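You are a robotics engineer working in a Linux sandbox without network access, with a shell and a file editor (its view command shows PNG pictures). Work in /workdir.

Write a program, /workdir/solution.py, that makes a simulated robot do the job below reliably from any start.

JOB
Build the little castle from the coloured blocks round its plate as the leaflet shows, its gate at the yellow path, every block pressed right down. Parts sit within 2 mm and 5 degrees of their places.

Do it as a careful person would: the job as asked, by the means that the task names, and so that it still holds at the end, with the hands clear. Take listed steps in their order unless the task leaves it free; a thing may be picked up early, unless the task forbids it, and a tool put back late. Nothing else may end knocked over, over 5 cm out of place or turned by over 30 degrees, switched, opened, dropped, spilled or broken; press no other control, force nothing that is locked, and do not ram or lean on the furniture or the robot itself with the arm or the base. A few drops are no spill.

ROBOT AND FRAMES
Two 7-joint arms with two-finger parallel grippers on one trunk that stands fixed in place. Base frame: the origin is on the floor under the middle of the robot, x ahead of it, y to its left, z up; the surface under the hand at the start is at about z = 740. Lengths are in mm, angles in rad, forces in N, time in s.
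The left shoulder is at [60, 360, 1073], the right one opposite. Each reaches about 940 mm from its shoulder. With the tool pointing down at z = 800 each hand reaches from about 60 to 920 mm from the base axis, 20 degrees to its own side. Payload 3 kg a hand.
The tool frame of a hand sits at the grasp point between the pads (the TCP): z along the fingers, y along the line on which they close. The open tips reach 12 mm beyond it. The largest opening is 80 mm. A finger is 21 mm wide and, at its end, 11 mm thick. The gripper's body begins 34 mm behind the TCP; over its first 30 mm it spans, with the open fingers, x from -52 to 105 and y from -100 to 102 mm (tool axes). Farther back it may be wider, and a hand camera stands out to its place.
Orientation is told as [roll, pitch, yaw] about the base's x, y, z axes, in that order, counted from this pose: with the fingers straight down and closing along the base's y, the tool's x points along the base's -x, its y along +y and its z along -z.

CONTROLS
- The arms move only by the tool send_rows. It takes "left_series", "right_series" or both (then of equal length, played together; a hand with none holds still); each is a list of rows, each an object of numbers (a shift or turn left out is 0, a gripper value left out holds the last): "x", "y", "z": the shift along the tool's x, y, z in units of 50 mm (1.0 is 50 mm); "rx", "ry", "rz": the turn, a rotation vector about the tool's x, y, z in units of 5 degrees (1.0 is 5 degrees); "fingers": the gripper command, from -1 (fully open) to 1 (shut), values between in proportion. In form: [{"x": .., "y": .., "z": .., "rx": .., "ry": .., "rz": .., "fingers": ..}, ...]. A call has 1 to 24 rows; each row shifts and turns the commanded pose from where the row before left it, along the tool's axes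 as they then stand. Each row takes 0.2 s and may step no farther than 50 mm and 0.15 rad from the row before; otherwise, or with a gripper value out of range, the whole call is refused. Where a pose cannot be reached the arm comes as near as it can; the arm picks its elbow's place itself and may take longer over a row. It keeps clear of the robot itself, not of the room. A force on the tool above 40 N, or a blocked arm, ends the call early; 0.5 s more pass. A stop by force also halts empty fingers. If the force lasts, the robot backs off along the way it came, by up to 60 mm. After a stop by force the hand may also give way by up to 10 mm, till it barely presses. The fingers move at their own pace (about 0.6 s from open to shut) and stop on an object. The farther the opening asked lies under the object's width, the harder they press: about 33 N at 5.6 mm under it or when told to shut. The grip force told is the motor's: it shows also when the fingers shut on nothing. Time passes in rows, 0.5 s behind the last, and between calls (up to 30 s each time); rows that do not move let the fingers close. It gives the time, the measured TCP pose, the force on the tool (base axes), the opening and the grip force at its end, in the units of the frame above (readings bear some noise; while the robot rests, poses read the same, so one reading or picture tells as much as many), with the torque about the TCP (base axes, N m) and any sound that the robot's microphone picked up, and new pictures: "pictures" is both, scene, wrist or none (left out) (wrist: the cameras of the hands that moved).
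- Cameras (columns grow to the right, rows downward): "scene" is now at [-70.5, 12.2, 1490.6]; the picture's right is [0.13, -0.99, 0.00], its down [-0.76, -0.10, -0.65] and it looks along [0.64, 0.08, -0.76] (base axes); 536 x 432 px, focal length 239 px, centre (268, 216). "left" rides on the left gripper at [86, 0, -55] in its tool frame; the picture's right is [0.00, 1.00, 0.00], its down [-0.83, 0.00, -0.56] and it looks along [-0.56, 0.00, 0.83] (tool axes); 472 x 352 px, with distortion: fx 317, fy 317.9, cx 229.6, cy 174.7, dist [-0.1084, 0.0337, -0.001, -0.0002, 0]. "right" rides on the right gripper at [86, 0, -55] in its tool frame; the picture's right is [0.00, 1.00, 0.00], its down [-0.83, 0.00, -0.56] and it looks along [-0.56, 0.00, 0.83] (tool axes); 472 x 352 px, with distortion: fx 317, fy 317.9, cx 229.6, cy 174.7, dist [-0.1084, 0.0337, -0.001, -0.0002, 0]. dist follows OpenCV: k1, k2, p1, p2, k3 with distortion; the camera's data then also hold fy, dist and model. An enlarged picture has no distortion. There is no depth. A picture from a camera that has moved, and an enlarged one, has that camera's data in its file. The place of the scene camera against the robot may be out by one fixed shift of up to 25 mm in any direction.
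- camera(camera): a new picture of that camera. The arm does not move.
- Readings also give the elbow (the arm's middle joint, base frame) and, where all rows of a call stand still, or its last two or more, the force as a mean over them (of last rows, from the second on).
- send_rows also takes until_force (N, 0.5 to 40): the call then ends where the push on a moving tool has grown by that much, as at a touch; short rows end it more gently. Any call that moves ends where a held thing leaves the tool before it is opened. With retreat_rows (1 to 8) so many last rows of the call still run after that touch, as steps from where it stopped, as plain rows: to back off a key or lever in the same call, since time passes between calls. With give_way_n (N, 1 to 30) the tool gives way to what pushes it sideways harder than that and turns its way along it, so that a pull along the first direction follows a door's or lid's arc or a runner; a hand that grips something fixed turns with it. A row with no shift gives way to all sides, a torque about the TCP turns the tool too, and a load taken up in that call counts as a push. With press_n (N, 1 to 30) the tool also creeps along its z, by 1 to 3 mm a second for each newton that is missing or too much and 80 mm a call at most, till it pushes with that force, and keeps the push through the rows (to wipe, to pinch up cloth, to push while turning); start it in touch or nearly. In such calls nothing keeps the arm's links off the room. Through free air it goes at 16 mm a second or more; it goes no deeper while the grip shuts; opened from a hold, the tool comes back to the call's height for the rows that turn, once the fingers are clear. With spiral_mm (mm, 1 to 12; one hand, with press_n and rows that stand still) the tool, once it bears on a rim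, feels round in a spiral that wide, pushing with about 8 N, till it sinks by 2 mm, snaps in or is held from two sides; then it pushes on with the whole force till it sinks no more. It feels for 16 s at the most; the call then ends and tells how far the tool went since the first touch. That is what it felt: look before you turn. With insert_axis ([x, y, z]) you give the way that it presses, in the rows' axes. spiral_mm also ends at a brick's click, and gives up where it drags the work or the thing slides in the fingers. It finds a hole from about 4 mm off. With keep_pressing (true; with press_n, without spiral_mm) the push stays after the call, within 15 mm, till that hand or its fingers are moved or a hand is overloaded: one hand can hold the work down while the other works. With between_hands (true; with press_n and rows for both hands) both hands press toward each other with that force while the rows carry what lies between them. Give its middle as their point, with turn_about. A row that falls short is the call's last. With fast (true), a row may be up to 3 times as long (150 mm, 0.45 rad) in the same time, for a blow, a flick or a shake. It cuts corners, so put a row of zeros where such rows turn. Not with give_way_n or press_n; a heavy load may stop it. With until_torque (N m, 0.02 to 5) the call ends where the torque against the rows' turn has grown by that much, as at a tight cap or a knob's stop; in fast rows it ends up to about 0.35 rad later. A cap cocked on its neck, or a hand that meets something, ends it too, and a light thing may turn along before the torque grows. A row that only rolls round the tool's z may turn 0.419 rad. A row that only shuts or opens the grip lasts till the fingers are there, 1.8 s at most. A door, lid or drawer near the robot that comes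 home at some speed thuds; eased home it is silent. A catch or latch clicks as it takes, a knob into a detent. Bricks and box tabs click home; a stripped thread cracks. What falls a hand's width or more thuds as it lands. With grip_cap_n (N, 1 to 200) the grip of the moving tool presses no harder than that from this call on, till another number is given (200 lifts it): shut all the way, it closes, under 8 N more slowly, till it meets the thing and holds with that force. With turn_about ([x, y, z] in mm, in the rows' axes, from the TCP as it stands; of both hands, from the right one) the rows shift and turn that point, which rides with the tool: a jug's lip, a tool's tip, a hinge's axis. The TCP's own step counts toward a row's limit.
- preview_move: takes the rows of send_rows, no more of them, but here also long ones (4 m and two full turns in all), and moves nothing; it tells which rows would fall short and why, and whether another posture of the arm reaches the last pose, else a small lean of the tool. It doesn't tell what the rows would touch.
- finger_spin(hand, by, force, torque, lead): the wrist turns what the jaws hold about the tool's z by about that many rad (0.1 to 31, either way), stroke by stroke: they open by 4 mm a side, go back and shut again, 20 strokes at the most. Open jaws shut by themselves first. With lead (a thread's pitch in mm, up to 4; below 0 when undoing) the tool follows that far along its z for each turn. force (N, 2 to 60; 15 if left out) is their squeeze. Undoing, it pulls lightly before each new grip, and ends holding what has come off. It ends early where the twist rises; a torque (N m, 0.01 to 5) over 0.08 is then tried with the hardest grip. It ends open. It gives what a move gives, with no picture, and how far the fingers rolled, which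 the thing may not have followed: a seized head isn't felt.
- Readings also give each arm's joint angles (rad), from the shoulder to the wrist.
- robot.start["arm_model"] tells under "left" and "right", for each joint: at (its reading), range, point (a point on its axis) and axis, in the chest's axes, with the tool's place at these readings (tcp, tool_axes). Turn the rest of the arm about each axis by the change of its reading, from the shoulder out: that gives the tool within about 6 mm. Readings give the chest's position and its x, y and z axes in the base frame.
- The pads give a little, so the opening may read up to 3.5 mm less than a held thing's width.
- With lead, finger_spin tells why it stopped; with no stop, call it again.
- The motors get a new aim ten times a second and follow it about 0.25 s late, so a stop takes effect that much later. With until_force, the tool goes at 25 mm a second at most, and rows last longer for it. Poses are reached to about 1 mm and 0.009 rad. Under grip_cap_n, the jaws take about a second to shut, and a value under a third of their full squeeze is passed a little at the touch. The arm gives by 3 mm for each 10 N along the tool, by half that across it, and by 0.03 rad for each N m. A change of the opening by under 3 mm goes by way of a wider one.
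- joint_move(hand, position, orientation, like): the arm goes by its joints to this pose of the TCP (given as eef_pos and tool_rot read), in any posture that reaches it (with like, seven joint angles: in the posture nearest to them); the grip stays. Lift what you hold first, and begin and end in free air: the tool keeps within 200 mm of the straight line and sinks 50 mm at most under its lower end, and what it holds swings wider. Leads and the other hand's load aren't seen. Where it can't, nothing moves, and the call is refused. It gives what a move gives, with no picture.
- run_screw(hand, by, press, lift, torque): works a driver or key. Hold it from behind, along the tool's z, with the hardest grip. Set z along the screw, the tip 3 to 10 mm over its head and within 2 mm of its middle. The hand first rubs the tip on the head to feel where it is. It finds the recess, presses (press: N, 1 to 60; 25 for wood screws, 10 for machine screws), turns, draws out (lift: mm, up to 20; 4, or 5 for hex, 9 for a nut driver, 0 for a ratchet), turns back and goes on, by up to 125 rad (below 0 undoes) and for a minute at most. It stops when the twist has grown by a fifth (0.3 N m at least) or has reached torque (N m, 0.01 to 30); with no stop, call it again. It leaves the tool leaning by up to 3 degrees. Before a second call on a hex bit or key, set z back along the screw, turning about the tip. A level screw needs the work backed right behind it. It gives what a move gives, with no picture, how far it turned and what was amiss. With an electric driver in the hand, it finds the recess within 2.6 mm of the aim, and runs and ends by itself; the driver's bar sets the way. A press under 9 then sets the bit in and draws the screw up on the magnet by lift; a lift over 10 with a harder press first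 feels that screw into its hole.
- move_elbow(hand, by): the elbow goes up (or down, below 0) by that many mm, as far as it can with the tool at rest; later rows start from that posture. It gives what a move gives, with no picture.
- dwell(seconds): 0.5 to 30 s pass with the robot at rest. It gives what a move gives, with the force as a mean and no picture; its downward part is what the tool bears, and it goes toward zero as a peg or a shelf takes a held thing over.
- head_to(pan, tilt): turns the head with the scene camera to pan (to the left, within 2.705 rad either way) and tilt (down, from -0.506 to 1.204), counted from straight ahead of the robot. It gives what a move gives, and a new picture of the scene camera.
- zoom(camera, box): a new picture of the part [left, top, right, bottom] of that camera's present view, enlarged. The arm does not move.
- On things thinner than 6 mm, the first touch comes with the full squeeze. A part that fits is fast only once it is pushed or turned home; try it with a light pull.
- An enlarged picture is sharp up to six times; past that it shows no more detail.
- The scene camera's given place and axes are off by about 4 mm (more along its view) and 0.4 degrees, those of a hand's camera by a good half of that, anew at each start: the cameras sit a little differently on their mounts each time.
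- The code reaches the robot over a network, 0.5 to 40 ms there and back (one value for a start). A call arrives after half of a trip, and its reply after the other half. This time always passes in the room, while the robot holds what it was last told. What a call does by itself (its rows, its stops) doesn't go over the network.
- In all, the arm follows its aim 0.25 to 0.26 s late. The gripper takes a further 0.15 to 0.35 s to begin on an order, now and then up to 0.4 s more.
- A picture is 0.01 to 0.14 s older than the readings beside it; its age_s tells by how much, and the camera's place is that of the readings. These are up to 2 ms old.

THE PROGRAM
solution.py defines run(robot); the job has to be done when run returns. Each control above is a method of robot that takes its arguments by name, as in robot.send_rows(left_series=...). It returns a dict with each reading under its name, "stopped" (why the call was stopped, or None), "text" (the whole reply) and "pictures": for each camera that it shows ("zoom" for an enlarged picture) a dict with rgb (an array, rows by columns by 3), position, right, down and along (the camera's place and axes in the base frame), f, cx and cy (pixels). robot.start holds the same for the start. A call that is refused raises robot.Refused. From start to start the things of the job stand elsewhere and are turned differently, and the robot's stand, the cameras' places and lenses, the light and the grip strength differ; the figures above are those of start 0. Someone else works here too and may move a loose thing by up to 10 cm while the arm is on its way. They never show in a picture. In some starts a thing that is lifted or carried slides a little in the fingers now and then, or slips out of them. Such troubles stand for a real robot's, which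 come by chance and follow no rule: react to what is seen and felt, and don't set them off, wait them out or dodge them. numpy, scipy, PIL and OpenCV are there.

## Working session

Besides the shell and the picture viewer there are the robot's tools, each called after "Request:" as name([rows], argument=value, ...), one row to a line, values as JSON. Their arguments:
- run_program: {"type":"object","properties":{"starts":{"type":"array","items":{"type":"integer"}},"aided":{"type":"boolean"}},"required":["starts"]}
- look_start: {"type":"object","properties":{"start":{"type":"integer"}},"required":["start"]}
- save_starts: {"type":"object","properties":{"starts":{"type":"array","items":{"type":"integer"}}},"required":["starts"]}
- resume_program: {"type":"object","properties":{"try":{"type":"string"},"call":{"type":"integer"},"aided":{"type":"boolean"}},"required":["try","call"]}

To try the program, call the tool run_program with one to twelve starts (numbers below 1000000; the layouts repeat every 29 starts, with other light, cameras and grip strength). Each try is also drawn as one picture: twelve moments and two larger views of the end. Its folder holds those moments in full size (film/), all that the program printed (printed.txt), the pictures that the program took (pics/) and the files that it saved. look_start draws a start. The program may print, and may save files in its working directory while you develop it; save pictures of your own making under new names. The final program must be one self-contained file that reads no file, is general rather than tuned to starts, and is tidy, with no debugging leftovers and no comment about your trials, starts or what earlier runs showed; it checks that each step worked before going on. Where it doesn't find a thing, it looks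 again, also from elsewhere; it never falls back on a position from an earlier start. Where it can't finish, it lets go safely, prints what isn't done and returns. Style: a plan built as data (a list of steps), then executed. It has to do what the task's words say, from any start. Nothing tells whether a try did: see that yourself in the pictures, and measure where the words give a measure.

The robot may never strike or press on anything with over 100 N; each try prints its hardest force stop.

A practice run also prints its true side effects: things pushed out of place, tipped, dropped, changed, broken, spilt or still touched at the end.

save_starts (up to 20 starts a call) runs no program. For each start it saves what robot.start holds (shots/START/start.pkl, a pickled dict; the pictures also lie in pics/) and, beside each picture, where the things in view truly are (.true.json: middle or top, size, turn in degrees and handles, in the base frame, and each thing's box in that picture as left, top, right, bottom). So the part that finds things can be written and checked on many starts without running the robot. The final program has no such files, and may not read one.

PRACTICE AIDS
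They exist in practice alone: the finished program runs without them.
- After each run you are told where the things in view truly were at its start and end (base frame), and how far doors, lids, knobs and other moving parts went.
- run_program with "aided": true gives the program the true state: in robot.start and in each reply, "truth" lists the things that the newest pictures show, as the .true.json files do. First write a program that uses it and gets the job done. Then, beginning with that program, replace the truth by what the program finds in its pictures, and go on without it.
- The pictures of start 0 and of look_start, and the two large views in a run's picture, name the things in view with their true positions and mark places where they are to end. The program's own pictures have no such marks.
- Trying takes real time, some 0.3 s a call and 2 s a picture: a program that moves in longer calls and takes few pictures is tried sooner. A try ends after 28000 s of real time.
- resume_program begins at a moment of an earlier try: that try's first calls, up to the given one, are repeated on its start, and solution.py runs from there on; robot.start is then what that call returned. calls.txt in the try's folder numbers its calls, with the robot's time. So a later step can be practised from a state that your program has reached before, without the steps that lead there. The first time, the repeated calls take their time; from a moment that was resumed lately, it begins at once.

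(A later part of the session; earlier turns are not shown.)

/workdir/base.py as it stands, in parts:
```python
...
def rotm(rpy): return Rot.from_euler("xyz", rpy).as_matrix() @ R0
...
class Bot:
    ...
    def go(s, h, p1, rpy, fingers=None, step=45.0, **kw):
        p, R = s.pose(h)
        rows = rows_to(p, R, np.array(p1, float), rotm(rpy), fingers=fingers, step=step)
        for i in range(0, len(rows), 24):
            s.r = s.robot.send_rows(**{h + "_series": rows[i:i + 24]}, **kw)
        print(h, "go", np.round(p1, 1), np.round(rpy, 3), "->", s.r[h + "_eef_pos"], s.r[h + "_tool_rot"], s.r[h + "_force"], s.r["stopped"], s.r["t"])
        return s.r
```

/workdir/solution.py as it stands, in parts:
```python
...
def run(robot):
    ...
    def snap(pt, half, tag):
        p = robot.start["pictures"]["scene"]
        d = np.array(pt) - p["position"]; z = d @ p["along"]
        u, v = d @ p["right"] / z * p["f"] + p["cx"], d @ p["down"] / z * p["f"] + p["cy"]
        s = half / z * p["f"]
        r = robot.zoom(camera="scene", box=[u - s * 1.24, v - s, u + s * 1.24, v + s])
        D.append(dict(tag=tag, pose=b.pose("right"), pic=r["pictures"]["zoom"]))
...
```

View /workdir/tmp/m.png

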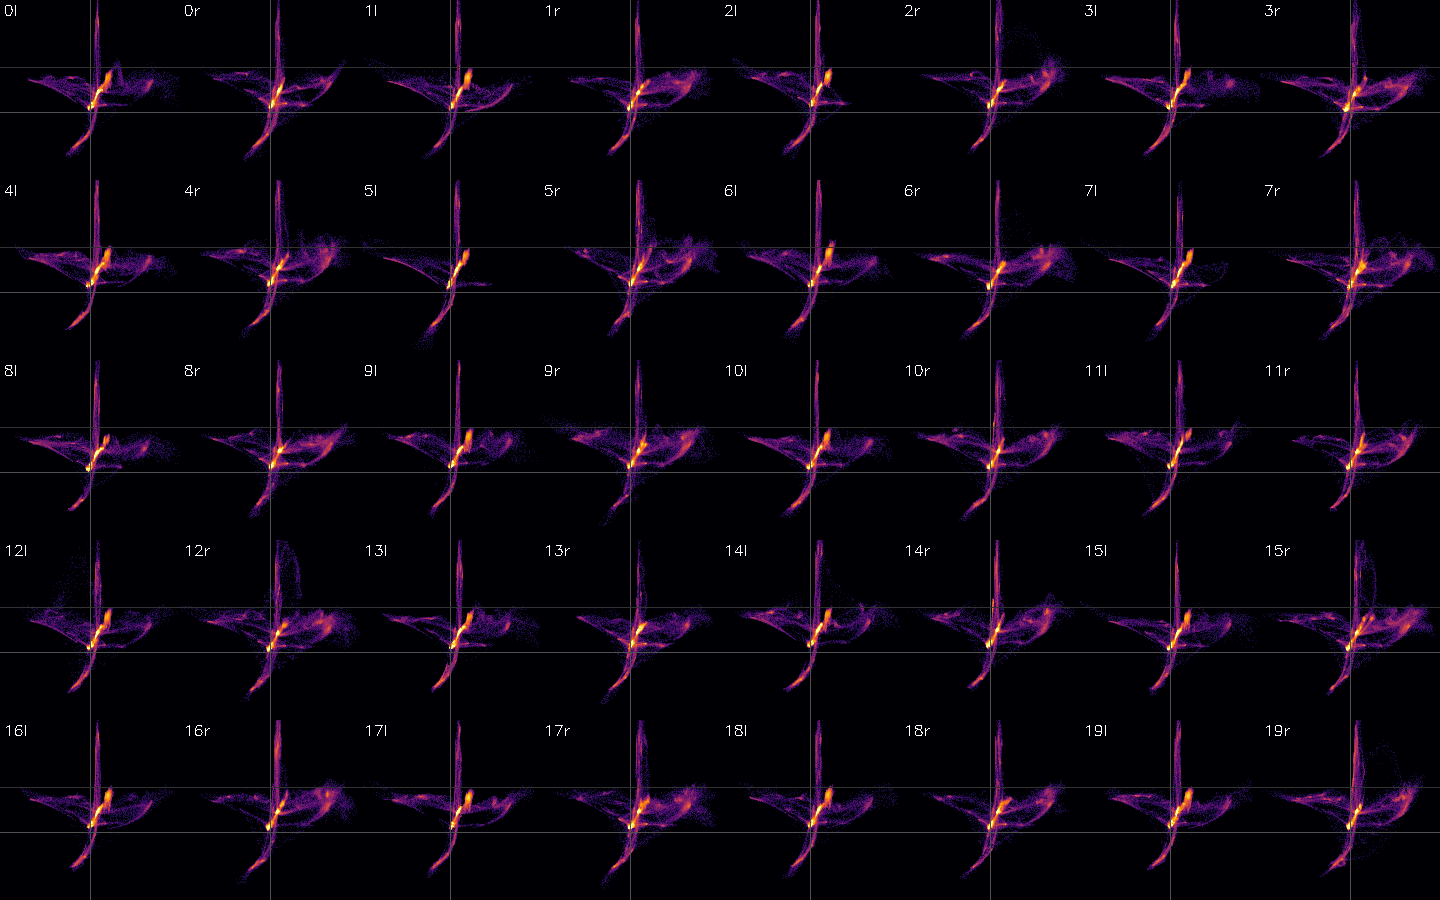

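```bash
cd /workdir; cat > tmp/geo.py <<'E'
import sys; sys.path.insert(0,'/workdir')
import pickle, cv2, numpy as np
from scipy.spatial.transform import Rotation as Rot
from scipy.optimize import least_squares
from base import rotm
np.set_printoptions(precision=3,suppress=True,linewidth=200)
class Pic:
    def __init__(s,p):
        s.K=np.array([[p['f'],0,p['cx']-.5],[0,p.get('fy',p['f']),p['cy']-.5],[0,0,1]])
        im=p['rgb']
        if 'dist' in p: im=cv2.undistort(im,s.K,np.array(p['dist']))
        s.rgb=im.astype('f4'); s.p=np.array(p['position']); s.R=Rot.from_matrix(np.stack([p['right'],p['down'],p['along']],1)).as_matrix()
        L=np.log(cv2.GaussianBlur(s.rgb,(0,0),.7)+4); a=L[...,0]-L[...,1]; b=L[...,1]-L[...,2]
        lab=np.zeros(a.shape,'u1')
        lab[a+b<.45]=5; lab[(b-2*a>.6)&(a>-.15)]=4; lab[a<-.28]=2; lab[b<-.15]=3; lab[a>.72]=1
        s.lab=lab
    def proj(s,X,m=np.zeros(6)):
        R=s.R@Rot.from_rotvec(m[3:]/1000).as_matrix(); q=(X-s.p-s.R@m[:3])@R
        return q[:,:2]/q[:,2:]*[s.K[0,0],s.K[1,1]]+s.K[:2,2]
def rrect(a,b,r,k=3):
    return np.array([[sx*(a-r+r*np.cos(t)),sy*(b-r+r*np.sin(t))] for sx in(1,-1) for sy in(1,-1) for t in np.linspace(0,np.pi/2,k)])
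def lift(P,z): return np.c_[P,np.full(len(P),z)]
def block(n,g):
    w,h,top,s,e,dr,dz=g
    body=np.vstack([lift(rrect(16.5*(n-1)+w/2-i,w/2-i,1.5),z) for i,z in((0,0),(0,h-1.2),(1,h))])
    t=np.linspace(0,2*np.pi,24,endpoint=False); ring=np.c_[np.cos(t),np.sin(t)]; ring/=(np.abs(ring)**e).sum(1,keepdims=True)**(1/e)
    st=np.vstack([lift(ring*s,h)]+[lift(ring*(s-dr*(1-np.cos(u))),top-dz*(1-np.sin(u))) for u in np.linspace(0,np.pi/2,6)])
    return [body]+[st+[33*(i-(n-1)/2),0,0] for i in range(n)]
def contour(parts2d,step=4):
    hulls=[cv2.convexHull(p.astype('f4'),returnPoints=False)[:,0] for p in parts2d]
    out=[];off=0
    for k,(p,h) in enumerate(zip(parts2d,hulls)):
        a,b=h,np.roll(h,-1); d=p[b]-p[a]; l=np.hypot(*d.T)+1e-9; cum=np.r_[0,np.cumsum(l)]
        t=np.arange(step/2,cum[-1],step); i=np.searchsorted(cum,t)-1; w=(t-cum[i])/l[i]
        q=p[a[i]]+d[i]*w[:,None]; n=np.c_[d[i,1],-d[i,0]]/l[i,None]
        ok=np.ones(len(q),bool)
        for j,(p2,h2) in enumerate(zip(parts2d,hulls)):
            if j!=k:
                A=p2[h2];D=np.roll(A,-1,0)-A;N=np.c_[D[:,1],-D[:,0]];N/=np.hypot(*N.T)[:,None]+1e-9
                ok&=((q+2*n)@N.T-(A*N).sum(1)).max(1)>1
        out.append(np.c_[a[i]+off,b[i]+off,w,q,n][ok]); off+=len(p)
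    return np.vstack(out)
def edges(pic,C,lab,L,outside=None):
    q,n=C[:,3:5],C[:,5:7]; t=np.arange(-L-3,L+3.1,.5)
    S=(q[:,None]+n[:,None]*t[:,None]).astype('f4')
    l=cv2.remap(pic.lab,S[...,0],S[...,1],cv2.INTER_NEAREST,borderValue=9)
    ins=l==lab; out=(~ins&(l!=9)) if outside is None else np.isin(l,outside)
    W=np.lib.stride_tricks.sliding_window_view
    tr=W(ins,12,1)[...,:6].all(2)&~ins[:,6:-5]&W(out,12,1)[...,9:].all(2)
    tt=t[5:-6]+.25; cost=np.where(tr,np.abs(tt),99); e=tt[cost.argmin(1)]; ok=cost.min(1)<99
    u=np.arange(-2.5,2.6,.5)
    for _ in range(2):
        S=(q[:,None]+n[:,None]*(e[:,None]+u)[...,None]).astype('f4')
        c=cv2.remap(pic.rgb,S[...,0],S[...,1],cv2.INTER_LINEAR); d=c[:,0]-c[:,-1]
        fr=np.clip(((c-c[:,-1:])*d[:,None]).sum(2)/((d*d).sum(1)[:,None]+1),0,1)
        e=e+(fr.sum(1)-.5)*.5-2.5
    ok&=np.linalg.norm(d,axis=1)>12
    return C[ok],(q+n*e[:,None])[ok]
def place(parts,x,y,z,a):
    R=Rot.from_euler('z',a).as_matrix(); return [p@R.T+[x,y,z] for p in parts]
def solve(x0,items,prior,Ls=(12,8,5,3,3)):
    x=np.array(x0,float)
    for L in Ls:
        obs=[]
        for pic,f,lab,out in items:
            parts,m=f(x); obs.append(edges(pic,contour([pic.proj(p,m) for p in parts]),lab,L,out))
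        def res(x,split=False):
            r=[]
            for (pic,f,lab,out),(C,E) in zip(items,obs):
                parts,m=f(x); V=np.vstack(parts); X=V[C[:,0].astype(int)]*(1-C[:,2:3])+V[C[:,1].astype(int)]*C[:,2:3]
                r.append(((pic.proj(X,m)-E)*C[:,5:7]).sum(1))
            return r if split else np.concatenate(r+[prior(x)])
        x=least_squares(res,x,loss='cauchy',f_scale=L/5,max_nfev=8,x_scale='jac').x
    return x,res(x,True),obs
E
cat > tmp/fit1.py <<'E'
from geo import *
D=pickle.load(open('/workdir/runs/006_start0/data.pkl','rb'))
def getpic(d,mode):
    r=d['r'];p=dict(list(r['pictures'].values())[0])
    if mode:
        R=rotm(r['right_tool_rot']); p['position']=r['right_eef_pos']+R@[86,0,-55]
        c,s=.8270,.5622
        p['right'],p['down'],p['along']=R@[0,1,0],R@[-c,0,-s],R@[-s,0,c]
    return Pic(p)
for mode in (0,1):
  pics=[getpic(d,mode) for d in D if d['tag']=='plate']
  # x y z yaw | halfw front back thick pathw pathd | mount
  def plate(x):
    P=rrect((x[5]+x[6])/2,x[4],3)+[(x[6]-x[5])/2,0]
    return place([np.vstack([lift(P,0),lift(P,-x[7])])],*x[:4]),x[10:16]
  def path(x):
    P=np.array([[-x[5]+x[16],x[8]],[-x[5]+x[16],-x[8]],[-x[5]+x[9],x[8]],[-x[5]+x[9],-x[8]]])
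    return place([lift(P,0)],*x[:4]),x[10:16]
  items=[(p,plate,5,[0]) for p in pics]+[(p,path,4,[5]) for p in pics]
  x0=np.r_[495,34,745,0,148,93,93,5,31,38,np.zeros(6),0]
  x,r,obs=solve(x0,items,lambda x:np.r_[x[10:16]*.01,x[5]-x[6]],Ls=(25,15,8,5,3,3))
  print(x,[(len(a),round(float(np.median(np.abs(a))),2)) for a in r])
  # per-view offsets
  for p in pics:
    y,_,_=solve(x[[0,1,3]],[(p,lambda y:plate(np.r_[y[:2],x[2],y[2],x[4:]]),5,[0]),(p,lambda y:path(np.r_[y[:2],x[2],y[2],x[4:]]),4,[5])],lambda y:[],Ls=(3,3))
    print('   ',(y-x[[0,1,3]])*[1,1,57.3])
  if mode==0: pickle.dump(x,open('/workdir/tmp/plate0.pkl','wb'))
  ims=[]
  for p in pics[:6]:
    im=p.rgb[:,:,::-1].astype('u1').copy()
    for (pp,*_),(C,E) in zip(items,obs):
        if pp is p:
            for e in E: cv2.circle(im,tuple(np.round(e).astype(int)),1,(0,0,255),-1)
    ims.append(im)
  cv2.imwrite('/workdir/tmp/m.png',np.vstack([np.hstack(ims[i*3:i*3+3]) for i in range(2)]))
E
cd tmp; time python3 fit1.py
```

```text
[488.202  38.433 748.097  -0.01  147.725  93.59   93.507   6.415  30.946  38.406  -0.984  -0.942  -3.301   1.934   2.093  11.318   0.917] [(214, 0.18), (247, 0.33), (165, 0.26), (207, 0.19), (210, 0.3), (230, 0.13), (164, 0.18), (0, nan), (40, 0.2), (20, 0.86), (0, nan), (8, 0.51), (12, 0.07), (26, 1.95)]
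    [-0.078  0.08  -0.077]
    [-0.044 -0.229 -0.012]
    [ 0.128  1.088 -0.004]
    [-0.026  0.001  0.02 ]
    [ 0.62  -0.048 -0.047]
    [0.03  0.048 0.008]
    [-0.087  1.312  0.075]
[495.  34. 745.   0. 148.  93.  93.   5.  31.  38.   0.   0.   0.   0.   0.   0.   0.] [(9, 0.61), (68, 0.9), (1, 2.76), (0, nan), (4, 2.51), (1, 3.48), (1, 0.6), (0, nan), (14, 3.03), (0, nan), (0, nan), (0, nan), (0, nan), (0, nan)]
    [0. 0. 0.]
    [0. 0. 0.]
numpy/_core/fromnumeric.py:3860: RuntimeWarning: Mean of empty slice.
  return _methods._mean(a, axis=axis, dtype=dtype,
numpy/_core/_methods.py:144: RuntimeWarning: invalid value encountered in scalar divide
  ret = ret.dtype.type(ret / rcount)
Traceback (most recent call last):
  File "/workdir/tmp/fit1.py", line 25, in <module>
    y,_,_=solve(x[[0,1,3]],[(p,lambda y:plate(np.r_[y[:2],x[2],y[2],x[4:]]),5,[0]),(p,lambda y:path(np.r_[y[:2],x[2],y[2],x[4:]]),4,[5])],lambda y:[],Ls=(3,3))
          ~~~~~^^^^^^^^^^^^^^^^^^^^^^^^^^^^^^^^^^^^^^^^^^^^^^^^^^^^^^^^^^^^^^^^^^^^^^^^^^^^^^^^^^^^^^^^^^^^^^^^^^^^^^^^^^^^^^^^^^^^^^^^^^^^^^^^^^^^^^^^^^^^^^^^
  File "/workdir/tmp/geo.py", line 66, in solve
    parts,m=f(x); obs.append(edges(pic,contour([pic.proj(p,m) for p in parts]),lab,L,out))
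                             ~~~~~^^^^^^^^^^^^^^^^^^^^^^^^^^^^^^^^^^^^^^^^^^^^^^^^^^^^^^^
  File "/workdir/tmp/geo.py", line 46, in edges
    l=cv2.remap(pic.lab,S[...,0],S[...,1],cv2.INTER_NEAREST,borderValue=9)
cv2.error: OpenCV(4.12.0) /io/opencv/modules/imgproc/src/imgwarp.cpp:1703: error: (-215:Assertion failed) !_map1.empty() in function 'remap'


real	0m3.888s
user	0m4.903s
sys	0m0.649s
```

View /workdir/tmp/m.png

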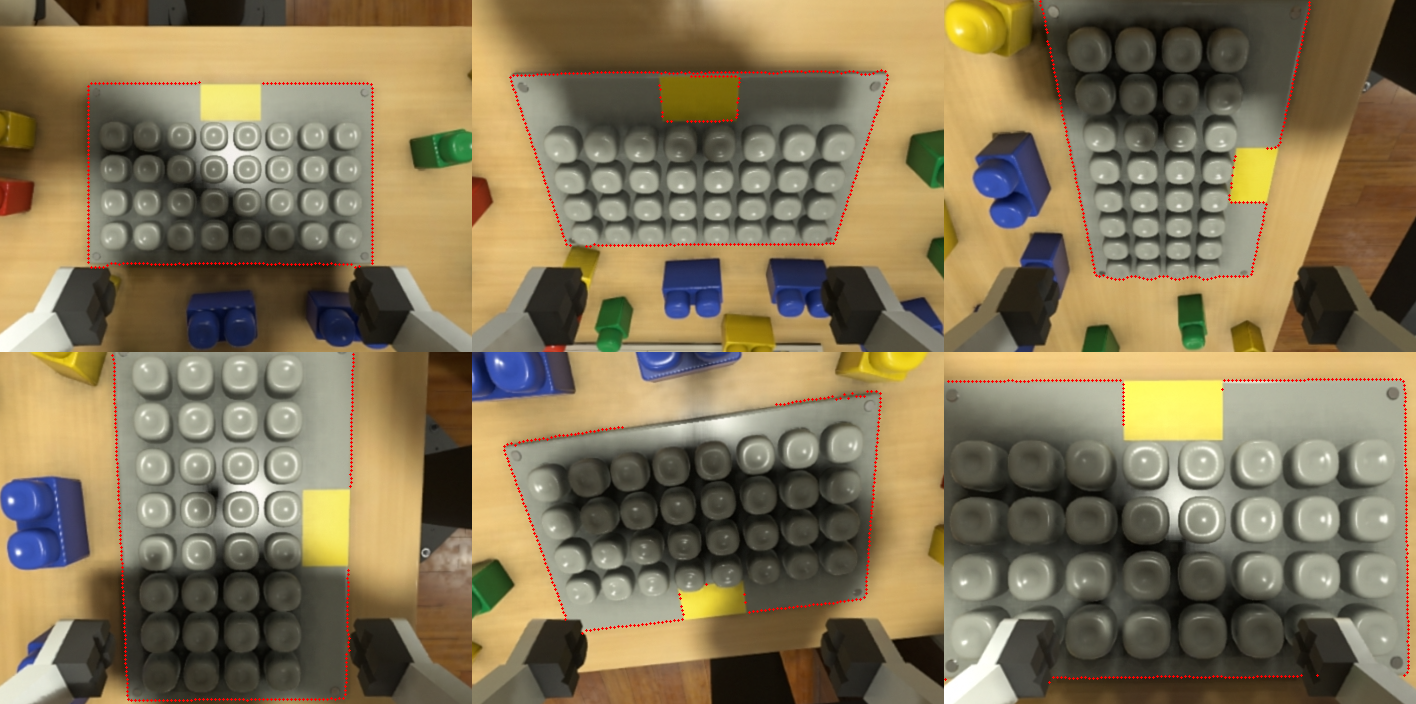

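```bash
cd /workdir/tmp; python3 - <<'E'
s=open('geo.py').read()
s=s.replace("        x=least_squares(res,x,loss='cauchy',f_scale=L/5,max_nfev=8,x_scale='jac').x\n","""        r=res(x); J=np.stack([(res(x+1e-4*e)-r)/1e-4 for e in np.eye(len(x))],1); d=np.zeros(len(x)); k=len(prior(x))
        for _ in range(8):
            w=1/(1+((r+J@d)/(L/5))**2)
            if k: w[-k:]=1
            d=-np.linalg.solve(J.T@(J*w[:,None])+1e-3*np.eye(len(x)),J.T@(w*r))
        x=x+d
""")
s=s.replace("def edges(pic,C,lab,L,outside=None):\n","def edges(pic,C,lab,L,outside=None):\n    if not len(C): return C,C[:,:2]\n")
s=s.replace("ins=l==lab;","ins=np.isin(l,lab);")
open('geo.py','w').write(s)
E
cat > fit2.py <<'E'
from geo import *
D=pickle.load(open('/workdir/runs/006_start0/data.pkl','rb'))
def getpic(d,mode,prev=None):
    r=d['r'];p=dict(list(r['pictures'].values())[0])
    if mode:
        if prev: r=prev['r']
        R=rotm(r['right_tool_rot']); p['position']=r['right_eef_pos']+R@[86,0,-55]
        c,s=.8270,.5622
        p['right'],p['down'],p['along']=R@[0,1,0],R@[-c,0,-s],R@[-s,0,c]
    return Pic(p)
truth=[((505,-219,-98),3,1),((443,-200,-94),2,4),((608,-96,-109),1,4),((402,-301,46),2,2),((706,-397,137),3,3),((729,-185,-67),4,1),((629,153,-93),2,3),((629,31,-86),2,3),((464,248,-79),1,2),((702,-70,105),1,2),((620,-265,-69),1,1)]
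for mode in (0,1):
  pics=[getpic(d,mode) for d in D if d['tag']=='plate']
  bp=[getpic(d,mode,D[i-1] if d['tag']=='blockzoom' else None) for i,d in enumerate(D) if d['tag'] in('block','blockzoom')]
  # x y z yaw | halfw front back thick pathw pathd | mount | pathfront | geom(7) | table z, row0 | blocks
  def plate(x):
    P=rrect((x[5]+x[6])/2,x[4],3)+[(x[6]-x[5])/2,0]
    st=block(1,x[17:24])[1]-[0,0,x[18]]
    return place([np.vstack([lift(P,0),lift(P,-x[7])])]+[st+[x[25]+33*i,33*(j-3.5),0] for i in range(4) for j in range(8) if i in (0,3) or j in (0,7)],*x[:4]),x[10:16]
  def path(x):
    P=np.array([[-x[5]+x[16],x[8]],[-x[5]+x[16],-x[8]],[-x[5]+x[9],x[8]],[-x[5]+x[9],-x[8]]])
    return place([lift(P,0)],*x[:4]),x[10:16]
  items=[(p,plate,5,[0]) for p in pics]+[(p,path,[0,4],[5]) for p in pics]
  x0=np.r_[488,38,748,-.01,148,93.5,93.5,6,31,38,-1,-1,-3,2,2,11,0, 32.6,38,58,14.5,3,9,7, 740,-37, np.array([np.array(t[0])*[1,1,np.pi/180] for t in truth]).ravel()]
  for k,(t,n,lab) in enumerate(truth):
    f=lambda x,k=k,n=n:(place(block(n,x[17:24]),x[26+3*k],x[27+3*k],x[24],x[28+3*k]),x[10:16])
    for p in pics+bp:
        u=p.proj(np.array([[t[0],t[1],770]]))[0]
        if 20<u[0]<450 and 20<u[1]<270: items.append((p,f,lab,None))
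  x,r,obs=solve(x0,items,lambda x:np.r_[x[10:16]*.01,x[5]-x[6],(x[21]-3)*.1],Ls=(12,8,5,3,3,3))
  print(x[:10],'\nmount',x[10:16],x[16],'\ngeom',x[17:24],x[24:26],[(len(a),round(float(np.median(np.abs(a))),2)) for a in r if len(a)])
  print(((x-x0)[26:].reshape(-1,3)*[1,1,57.3]).T)
  for p in pics:
    y,_,_=solve(x[[0,1,3]],[(p,lambda y:plate(np.r_[y[:2],x[2],y[2],x[4:]]),5,[0]),(p,lambda y:path(np.r_[y[:2],x[2],y[2],x[4:]]),4,[5])],lambda y:[],Ls=(3,3))
    print('   ',(y-x[[0,1,3]])*[1,1,57.3])
  if mode==0:
   pickle.dump(x,open('/workdir/tmp/plate0.pkl','wb'))
   ims=[]
   for p in [pics[0],pics[5],bp[0],bp[7]]:
    im=cv2.resize(p.rgb[:,:,::-1].astype('u1'),None,fx=1.5,fy=1.5,interpolation=cv2.INTER_CUBIC)
    for (pp,f,*_),(C,E) in zip(items,obs):
        if pp is p:
            for e in C[:,3:5]: cv2.circle(im,tuple(np.round((e+.5)*1.5-.5).astype(int)),1,(255,0,255),-1)
            if f is plate:
                for i in range(4):
                  for j in range(8):
                    t=np.linspace(0,6.28,20)
                    for e in p.proj(place([np.c_[x[25]+33*i+8*np.cos(t),33*(j-3.5)+8*np.sin(t),0*t+x[19]-x[18]]],*x[:4])[0],x[10:16]): im[int((e[1]+.5)*1.5)%528,int((e[0]+.5)*1.5)%708]=(0,0,255)
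    ims.append(im)
   cv2.imwrite('/workdir/tmp/m.png',np.vstack([np.hstack(ims[i*2:i*2+2]) for i in range(2)]))
E
time python3 fit2.py
```

```text
[488.177  38.524 748.649  -0.004 147.3    93.236  93.236   7.679  31.15   37.951] 
mount [-1.142 -1.132 -3.169  1.231  2.972  4.474] -0.5171610485027478 
geom [32.078 39.18  59.739 13.699  2.663  7.843  6.96 ] [740.391 -37.263] [(213, 0.22), (269, 0.46), (170, 0.19), (207, 0.21), (209, 0.28), (231, 0.15), (196, 0.18), (34, 0.21), (61, 0.34), (34, 0.49), (43, 0.5), (21, 0.23), (55, 0.37), (51, 1.24), (112, 0.43), (123, 0.28), (113, 0.45), (77, 0.35), (99, 0.41), (147, 0.41), (80, 0.3), (116, 0.22), (93, 0.26), (137, 0.36), (116, 0.45), (155, 0.39), (119, 0.71), (112, 0.25), (57, 0.3), (81, 0.19), (35, 0.12), (37, 0.33)]
[[ 0.228  0.373  0.694 -0.48  -0.235  0.294  0.     0.252  1.027  0.68   0.   ]
 [-1.148 -1.471 -0.616 -2.001 -1.132 -1.33   0.    -1.145 -0.535 -1.476  0.   ]
 [-0.19  -0.525 -0.631 -0.133 -0.164  0.19   0.    -0.348  0.085  1.025  0.   ]]
    [-0.074  0.178 -0.06 ]
    [-0.057 -0.438  0.011]
    [ 0.14   0.247 -0.04 ]
    [-0.104 -0.077  0.039]
    [ 0.342 -0.118 -0.151]
    [0.007 0.04  0.042]
    [0.042 0.69  0.04 ]Traceback (most recent call last):
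  File "/workdir/tmp/fit2.py", line 50, in <module>
    cv2.imwrite('/workdir/tmp/m.png',np.vstack([np.hstack(ims[i*2:i*2+2]) for i in range(2)]))
                                                ~~~~~~~~~^^^^^^^^^^^^^^^^
    return _nx.concatenate(arrs, 1, dtype=dtype, casting=casting)
           ~~~~~~~~~~~~~~~^^^^^^^^^^^^^^^^^^^^^^^^^^^^^^^^^^^^^^^
ValueError: all the input array dimensions except for the concatenation axis must match exactly, but along dimension 0, the array at index 0 has size 528 and the array at index 1 has size 526

real	0m11.200s
user	0m11.888s
sys	0m0.204s
```

View /workdir/tmp/m.png

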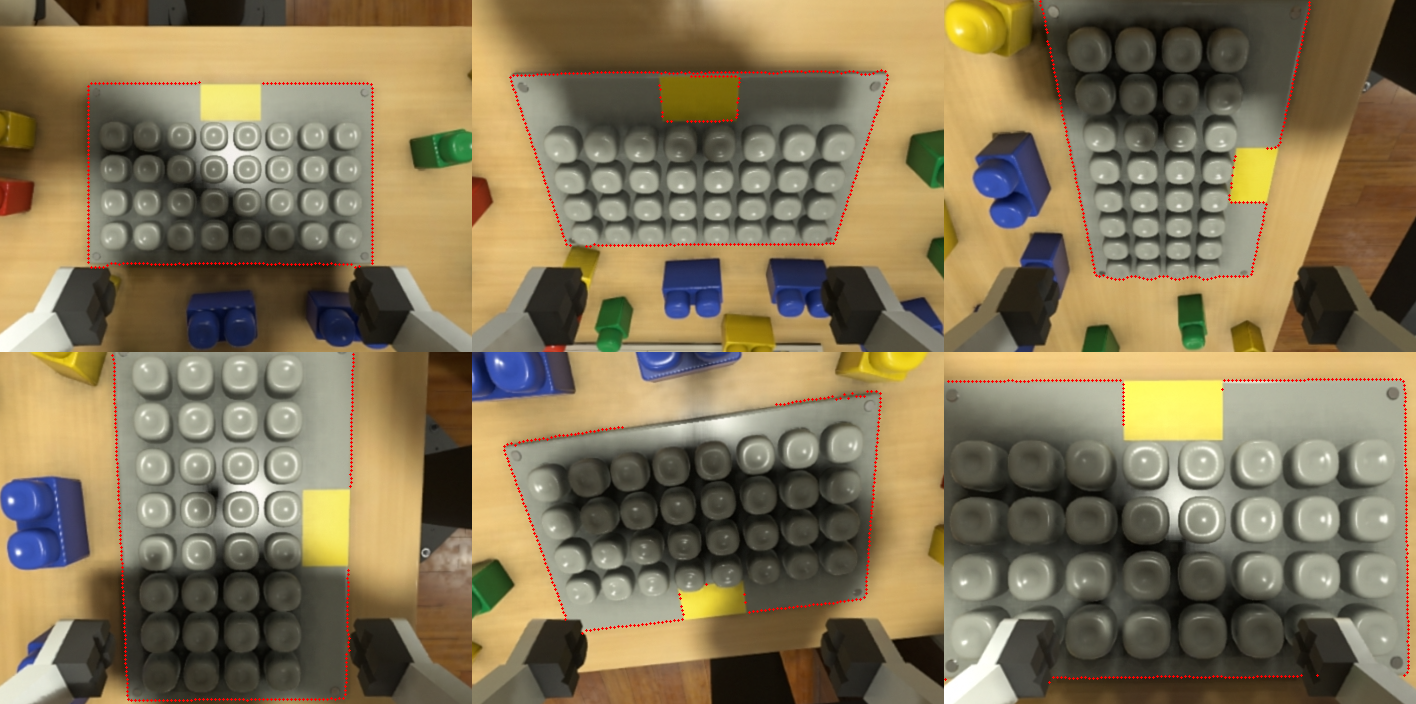

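```bash
cd /workdir/tmp; sed -i 's/    ims.append(im)/    ims.append(cv2.resize(im,(708,528)))/; s/%528/%526/' fit2.py; python3 fit2.py | tail -16; sed "s/d\['tag'\]=='plate'/d['tag']=='plate_again'/; s/for mode in (0,1)/for mode in (0,)/; s#tmp/m.png#tmp/m2.png#" fit2.py > fit3.py; python3 fit3.py
```

```text
    [ 0.342 -0.118 -0.151]
    [0.007 0.04  0.042]
    [0.042 0.69  0.04 ]
[488.324  39.843 749.68    0.001 147.139  93.169  93.169   7.503  31.158  37.886] 
mount [-1.287 -0.308 -3.06   2.936  3.102  0.835] -0.7467366729229945 
geom [32.063 39.337 60.379 13.686  2.653  9.855  7.233] [741.208 -37.294] [(213, 0.17), (268, 0.39), (170, 0.27), (207, 0.29), (210, 0.25), (230, 0.16), (198, 0.17), (33, 0.12), (61, 0.24), (34, 0.21), (43, 1.04), (22, 0.35), (55, 0.22), (51, 0.77), (115, 0.46), (124, 0.27), (113, 0.38), (74, 0.35), (98, 0.36), (147, 0.32), (79, 0.3), (115, 0.26), (95, 0.29), (139, 0.38), (114, 0.42), (156, 0.35), (122, 0.74), (114, 0.18), (57, 0.27), (80, 0.15), (36, 0.12), (39, 0.41)]
[[-0.09   0.065  0.354 -0.452 -0.531  0.075  0.     0.53   0.334  0.451  0.   ]
 [ 0.25  -0.535  0.093 -0.813  0.172  0.151  0.     1.203  0.592  0.095  0.   ]
 [ 0.026 -0.224 -0.213  0.135  0.135  0.403  0.    -0.199  0.291  1.163  0.   ]]
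    [ 0.087  0.122 -0.049]
    [-0.009 -0.316 -0.035]
    [-0.155  0.03  -0.035]
    [0.145 0.264 0.026]
    [ 0.811 -0.165  0.047]
    [-0.068  0.006  0.036]
    [-0.005  0.427  0.021]
[488.019  38.685 748.389  -0.003 147.29   93.275  93.275   7.167  31.201  37.946] 
mount [-1.034 -1.568 -3.044  0.38   3.035  3.355] -0.40798502625881483 
geom [32.065 39.077 59.652 13.684  2.681  7.953  6.903] [740.244 -37.225] [(212, 0.26), (270, 0.3), (172, 0.29), (208, 0.21), (210, 0.26), (229, 0.14), (198, 0.21), (32, 0.17), (62, 0.22), (34, 0.29), (43, 0.38), (21, 0.12), (55, 0.25), (51, 0.98), (113, 0.44), (121, 0.31), (114, 0.43), (76, 0.33), (99, 0.4), (147, 0.43), (80, 0.29), (116, 0.22), (93, 0.25), (137, 0.39), (116, 0.46), (157, 0.38), (120, 0.72), (112, 0.27), (57, 0.49), (81, 0.24), (36, 0.12), (37, 0.3)]
[[ 0.089  0.237  0.51  -0.713 -0.156  0.281  0.     0.041  0.534  0.495  0.   ]
 [-1.283 -1.679 -0.779 -2.067 -1.37  -1.596  0.    -0.915 -0.33  -1.51   0.   ]
 [-0.126 -0.447 -0.531 -0.069 -0.106  0.243  0.    -0.2    0.035  1.124  0.   ]]
    [-0.104  0.202 -0.043]
    [-0.041 -0.148  0.013]
    [ 0.239  0.046 -0.071]
    [-0.126 -0.153  0.076]
    [ 0.394 -0.075 -0.184]
    [ 0.028 -0.028  0.042]
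    [0.012 0.516 0.009]
```

View /workdir/tmp/m.png

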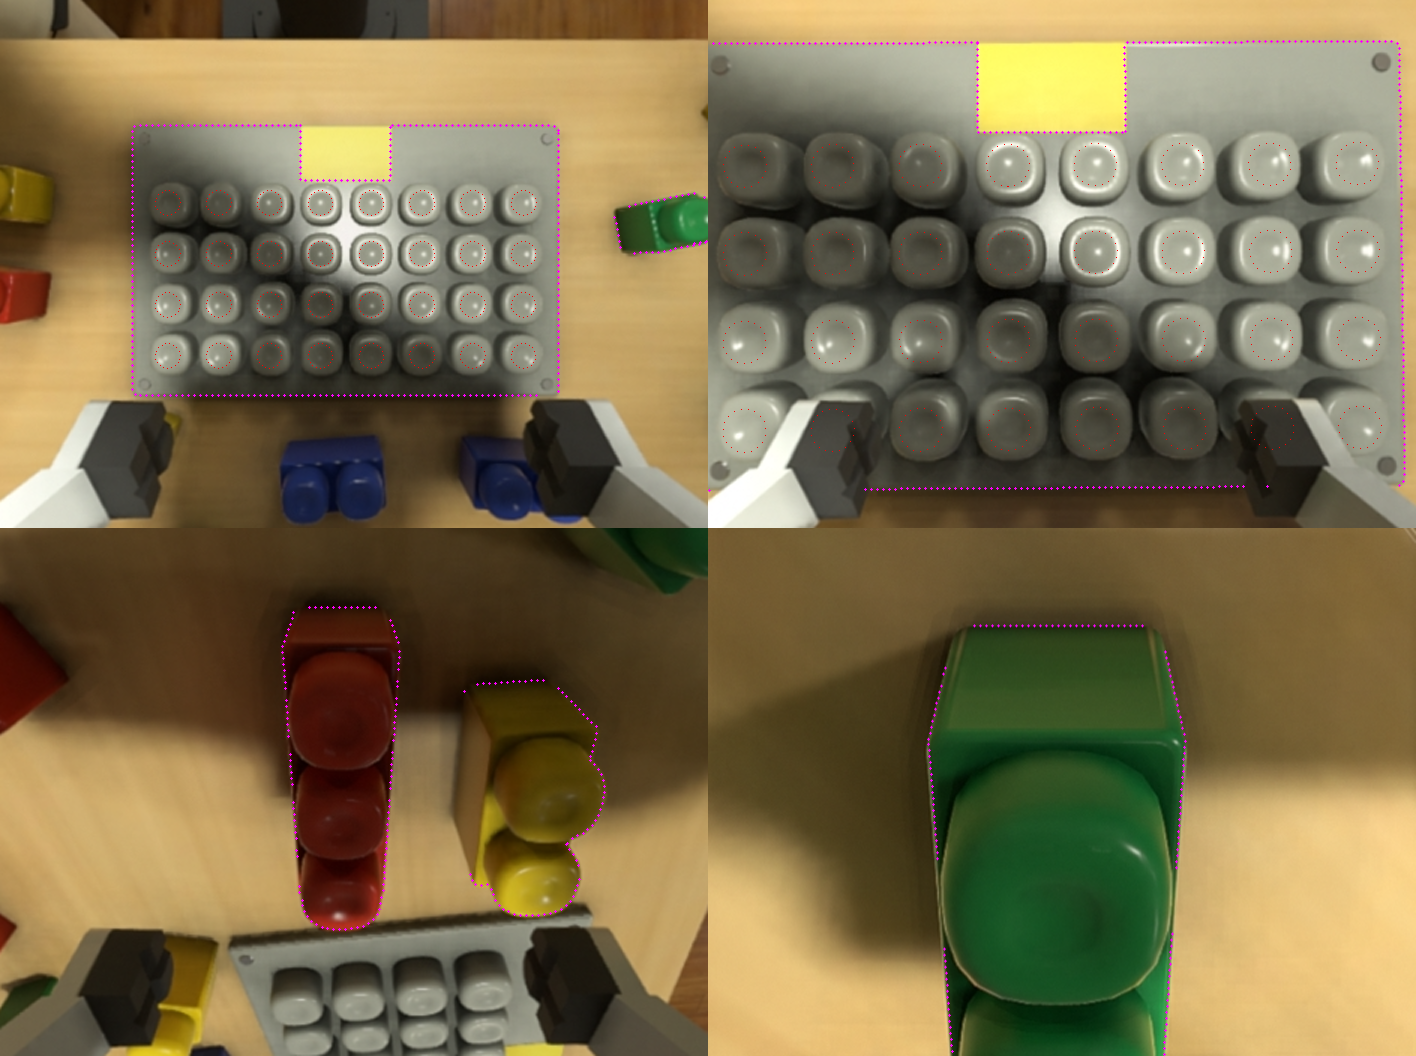

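```bash
cd /workdir
cat base.py > solution.py; cat >> solution.py <<'E'
def show(tag, r, h="right"):
    extra = [l for l in r["text"].split("\n") if not l.startswith(("left", "right_", "right j", "chest", "head", "t:"))]
    print(tag, r["t"], r[h + "_eef_pos"], r[h + "_tool_rot"], r[h + "_force"], r[h + "_ft_torque"], r[h + "_finger_gap"], r[h + "_finger_force"], r["stopped"], extra)
def run(robot):
    b = Bot(robot)
    b.go("left", [400, 520, 1050], [0, 0, 0])
    h = "right"
    def rows(rs, tag="", **kw):
        b.r = robot.send_rows(right_series=rs, **kw); show(tag, b.r); return b.r
    yaw = np.radians(137 - 180)
    b.go(h, [706, -397, 850], [0, 0, yaw], fingers=-0.3)
    b.go(h, [706, -397, 771], [0, 0, yaw], step=20)
    b.go(h, [706, -397, 771], [0, 0, yaw], step=20)
    rows([{"fingers": 1}], "shut")
    rows([{}] * 2, "still")
    b.go(h, [706, -397, 850], [0, 0, yaw], pictures="wrist")
    b.go(h, [517.2, -75.7, 850], [0, 0, 0])
    for k in range(3):
        b.go(h, [517.2, -75.7, 805], [0, 0, 0])
    rows([{}] * 2, "still", pictures="both")
    for k in range(16):
        r = rows([{"z": 2 / 50}, {}, {}], "down")
        if r["stopped"]: break
    rows([{}] * 4, "press", press_n=30, pictures="both")
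    rows([{}] * 4, "still")
    rows([{"fingers": -0.3}], "open")
    b.go(h, [517.2, -75.7, 850], [0, 0, 0], pictures="both")
    for t in b.r["truth"]:
        if abs(t["centre"][1] + 75) < 10: print(t)
E
```

```text
(no output)
```

Request:
run_program(starts=[0], aided=true)

```text
start 0: the program ran to its end; ended at 39 s after 32 calls; force stops 0; side effects: none; picture: runs/009_start0/film.png
truly, at the start (base frame, mm): three-stud castle block middle [720.0, 294.0, 769.0], turned -69.0 degrees; three-stud castle block middle [706.0, -397.0, 769.0], turned 137.0 degrees; three-stud castle block middle [505.0, -219.0, 769.0], turned -98.0 degrees; three-stud castle block middle [449.0, 474.0, 769.0], turned 31.0 degrees; two-stud castle block middle [443.0, -200.0, 769.0], turned -94.0 degrees; two-stud castle block middle [743.0, 103.0, 769.0], turned -98.0 degrees; one-stud castle block middle [464.0, 248.0, 769.0], turned -79.0 degrees; one-stud castle block middle [702.0, -70.0, 769.0], turned 105.0 degrees; two-stud castle block middle [591.0, 336.0, 769.0], turned -80.0 degrees; two-stud castle block middle [402.0, -301.0, 769.0], turned 46.0 degrees; four-stud castle block middle [729.0, -185.0, 769.0], turned -67.0 degrees; two-stud castle block middle [629.0, 153.0, 769.0], turned -93.0 degrees; two-stud castle block middle [629.0, 31.0, 769.0], turned -86.0 degrees; one-stud castle block middle [608.0, -96.0, 769.0], turned -109.0 degrees; one-stud castle block middle [383.0, 314.0, 769.0], turned -134.0 degrees; two-stud castle block middle [672.0, 460.0, 769.0], turned -75.0 degrees
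truly, at the end (base frame, mm): three-stud castle block middle [720.0, 294.0, 769.0], turned -69.0 degrees; three-stud castle block middle [517.0, -76.0, 778.0], turned 180.0 degrees; three-stud castle block middle [505.0, -219.0, 769.0], turned -98.0 degrees; three-stud castle block middle [449.0, 474.0, 769.0], turned 31.0 degrees; two-stud castle block middle [443.0, -200.0, 769.0], turned -94.0 degrees; two-stud castle block middle [743.0, 103.0, 769.0], turned -98.0 degrees; one-stud castle block middle [464.0, 248.0, 769.0], turned -79.0 degrees; one-stud castle block middle [702.0, -70.0, 769.0], turned 105.0 degrees; two-stud castle block middle [591.0, 336.0, 769.0], turned -80.0 degrees; two-stud castle block middle [402.0, -301.0, 769.0], turned 46.0 degrees; four-stud castle block middle [729.0, -185.0, 769.0], turned -67.0 degrees; two-stud castle block middle [629.0, 153.0, 769.0], turned -93.0 degrees; two-stud castle block middle [629.0, 31.0, 769.0], turned -86.0 degrees; one-stud castle block middle [608.0, -96.0, 769.0], turned -109.0 degrees; one-stud castle block middle [383.0, 314.0, 769.0], turned -134.0 degrees; two-stud castle block middle [672.0, 460.0, 769.0], turned -75.0 degrees
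, 0.02] 31.6 32.6 None []
down 16.8 [517.5, -75.9, 802.6] [-0.003, 0.002, -0.003] [0.2, 0.2, 0.1] [0.04, -0.01, -0.02] 31.6 33.1 None []
down 17.9 [517.4, -76.0, 801.0] [-0.003, 0.002, -0.003] [-1.2, -0.2, 0.3] [0.03, -0.02, 0.0] 31.6 33.3 None []
down 19.0 [517.4, -75.9, 798.7] [-0.003, 0.002, -0.003] [0.3, -0.4, -0.1] [0.01, -0.03, 0.0] 31.6 33.4 None []
down 20.1 [517.5, -75.8, 796.9] [-0.003, 0.002, -0.003] [-0.4, 0.2, -0.5] [-0.01, 0.02, 0.02] 31.6 33.2 None []
down 21.3 [517.3, -75.8, 794.9] [-0.003, 0.002, -0.003] [-0.6, 0.0, -0.8] [0.0, -0.02, -0.01] 31.6 32.8 None []
down 22.4 [517.1, -75.7, 792.9] [-0.002, 0.003, -0.002] [-0.8, 1.2, 1.0] [0.04, 0.05, 0.03] 31.6 33.3 None []
down 23.5 [516.9, -75.5, 791.0] [-0.002, 0.003, -0.002] [-1.8, 1.1, -0.4] [0.06, 0.01, 0.03] 31.6 33.0 None []
down 24.6 [516.7, -75.5, 787.6] [0.0, 0.002, 0.0] [-0.2, 1.6, -0.2] [0.03, 0.03, 0.01] 31.6 33.0 None []
down 25.8 [516.7, -75.7, 786.4] [0.002, 0.002, 0.0] [-0.6, 2.3, 1.3] [0.1, 0.02, 0.0] 31.6 32.8 None []
down 26.9 [516.8, -75.3, 784.3] [0.002, 0.002, 0.0] [0.5, 3.5, -0.6] [0.09, 0.02, 0.01] 31.6 33.0 None []
down 28.0 [516.8, -75.5, 782.9] [0.005, 0.002, 0.0] [-0.7, 4.4, -0.2] [0.17, 0.01, 0.0] 31.6 33.0 None []
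down 29.1 [516.8, -75.6, 781.5] [0.005, 0.002, 0.0] [-0.5, 5.7, 0.8] [0.17, 0.05, -0.01] 31.6 33.0 None []
down 30.3 [516.6, -75.5, 780.1] [0.002, 0.002, 0.0] [-1.2, 2.5, 2.8] [0.07, 0.03, 0.02] 31.6 33.1 None []
down 31.4 [516.7, -75.6, 779.2] [0.003, 0.005, 0.0] [-2.2, 4.1, 5.3] [0.11, 0.15, -0.02] 31.6 32.1 None []
down 32.5 [516.7, -75.5, 779.2] [0.002, 0.005, 0.0] [-3.5, 2.4, 9.5] [0.03, 0.17, -0.02] 31.6 32.8 None []
down 33.7 [516.7, -75.5, 779.2] [0.002, 0.003, 0.0] [-5.4, 1.8, 13.1] [0.01, 0.19, 0.0] 31.6 33.1 None []
press 35.0 [516.8, -75.5, 779.0] [0.002, -0.004, 0.0] [-11.9, -1.4, 29.9] [-0.02, 0.06, 0.0] 31.6 33.5 None []
still 36.3 [516.8, -75.5, 779.0] [0.004, -0.004, 0.0] [-10.0, -0.8, 28.8] [-0.02, 0.08, 0.0] 31.6 32.8 None []
open 38.3 [516.8, -75.6, 779.1] [0.004, -0.004, 0.0] [-0.5, 0.8, 0.5] [0.02, 0.02, -0.03] 51.8 0.1 None []
right go [517.2 -75.7 850. ] [0 0 0] -> [518.1, -77.3, 838.3] [-0.005, 0.002, 0.0] [-0.6, 0.8, -0.2] None 39.2
{'name': 'three-stud castle block', 'centre': [517.0, -76.0, 778.0], 'size': [99.0, 33.0, 58.0], 'yaw': 180.0, 'tilt': 0, 'foot_top_z': [749.0, 807.0]}
{'name': 'one-stud castle block', 'centre': [702.0, -70.0, 769.0], 'size': [33.0, 33.0, 58.0], 'yaw': 105.0, 'tilt': 0, 'foot_top_z': [740.0, 798.0]}
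```

```bash
cd /workdir; head -14 runs/009_start0/printed.txt; ls runs/009_start0/pics; cd runs/009_start0/pics; python3 -c "
import cv2, numpy as np, glob
fs=[f for f in sorted(glob.glob('*right.png')) if not f.startswith('000')]
ims=[cv2.resize(cv2.imread(f),(708,528)) for f in fs]
cv2.imwrite('/workdir/tmp/m.png',np.vstack([np.hstack(ims[:2]),np.hstack(ims[2:4])]))
"
```

```text
left go [ 400  520 1050] [0 0 0] -> [400.7, 521.3, 1051.2] [-0.002, 0.0, 0.0] [0.2, 0.1, 0.3] None 1.7
right go [ 706 -397  850] [ 0.    0.   -0.75] -> [706.8, -397.8, 849.7] [-0.002, 0.002, -0.752] [-0.4, 0.5, 0.3] None 4.4
right go [ 706 -397  771] [ 0.    0.   -0.75] -> [705.5, -395.9, 770.5] [-0.002, -0.004, -0.752] [0.3, -0.1, 0.3] None 5.8
right go [ 706 -397  771] [ 0.    0.   -0.75] -> [705.2, -396.7, 770.3] [0.004, 0.004, -0.753] [0.8, 0.3, -0.5] None 6.5
shut 7.9 [705.3, -396.6, 770.2] [0.003, 0.003, -0.747] [0.4, 0.5, 0.6] [0.01, 0.01, -0.01] 31.6 33.1 None []
still 8.8 [705.3, -396.7, 770.2] [0.003, 0.003, -0.747] [0.2, -0.6, 0.6] [0.02, -0.01, -0.02] 31.6 33.5 None []
right go [ 706 -397  850] [ 0.    0.   -0.75] -> [705.5, -398.2, 850.6] [0.0, -0.003, -0.756] [-0.2, -0.1, -0.1] None 10.0
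right go [517.2 -75.7 850. ] [0 0 0] -> [514.9, -75.5, 851.2] [0.002, 0.003, 0.004] [0.2, -0.1, 0.0] None 12.3
right go [517.2 -75.7 805. ] [0 0 0] -> [518.6, -74.8, 805.0] [0.003, -0.004, 0.004] [0.3, -0.2, 0.6] None 13.2
right go [517.2 -75.7 805. ] [0 0 0] -> [517.5, -76.1, 805.9] [-0.003, 0.002, -0.003] [-0.7, 0.9, -0.4] None 14.0
right go [517.2 -75.7 805. ] [0 0 0] -> [517.6, -75.8, 804.6] [-0.003, 0.002, -0.003] [0.1, 0.1, -0.6] None 14.7
still 15.6 [517.5, -75.8, 804.6] [-0.003, 0.002, -0.003] [-0.2, 0.4, -0.2] [0.01, 0.01, 0.02] 31.6 32.6 None []
down 16.8 [517.5, -75.9, 802.6] [-0.003, 0.002, -0.003] [0.2, 0.2, 0.1] [0.04, -0.01, -0.02] 31.6 33.1 None []
down 17.9 [517.4, -76.0, 801.0] [-0.003, 0.002, -0.003] [-1.2, -0.2, 0.3] [0.03, -0.02, 0.0] 31.6 33.3 None []
000_left.json
000_left.png
000_right.json
000_right.png
000_scene.json
000_scene.png
008_right.json
008_right.png
014_right.json
014_right.png
014_scene.json
014_scene.png
034_right.json
034_right.png
034_scene.json
034_scene.png
037_right.json
037_right.png
037_scene.json
037_scene.png
```

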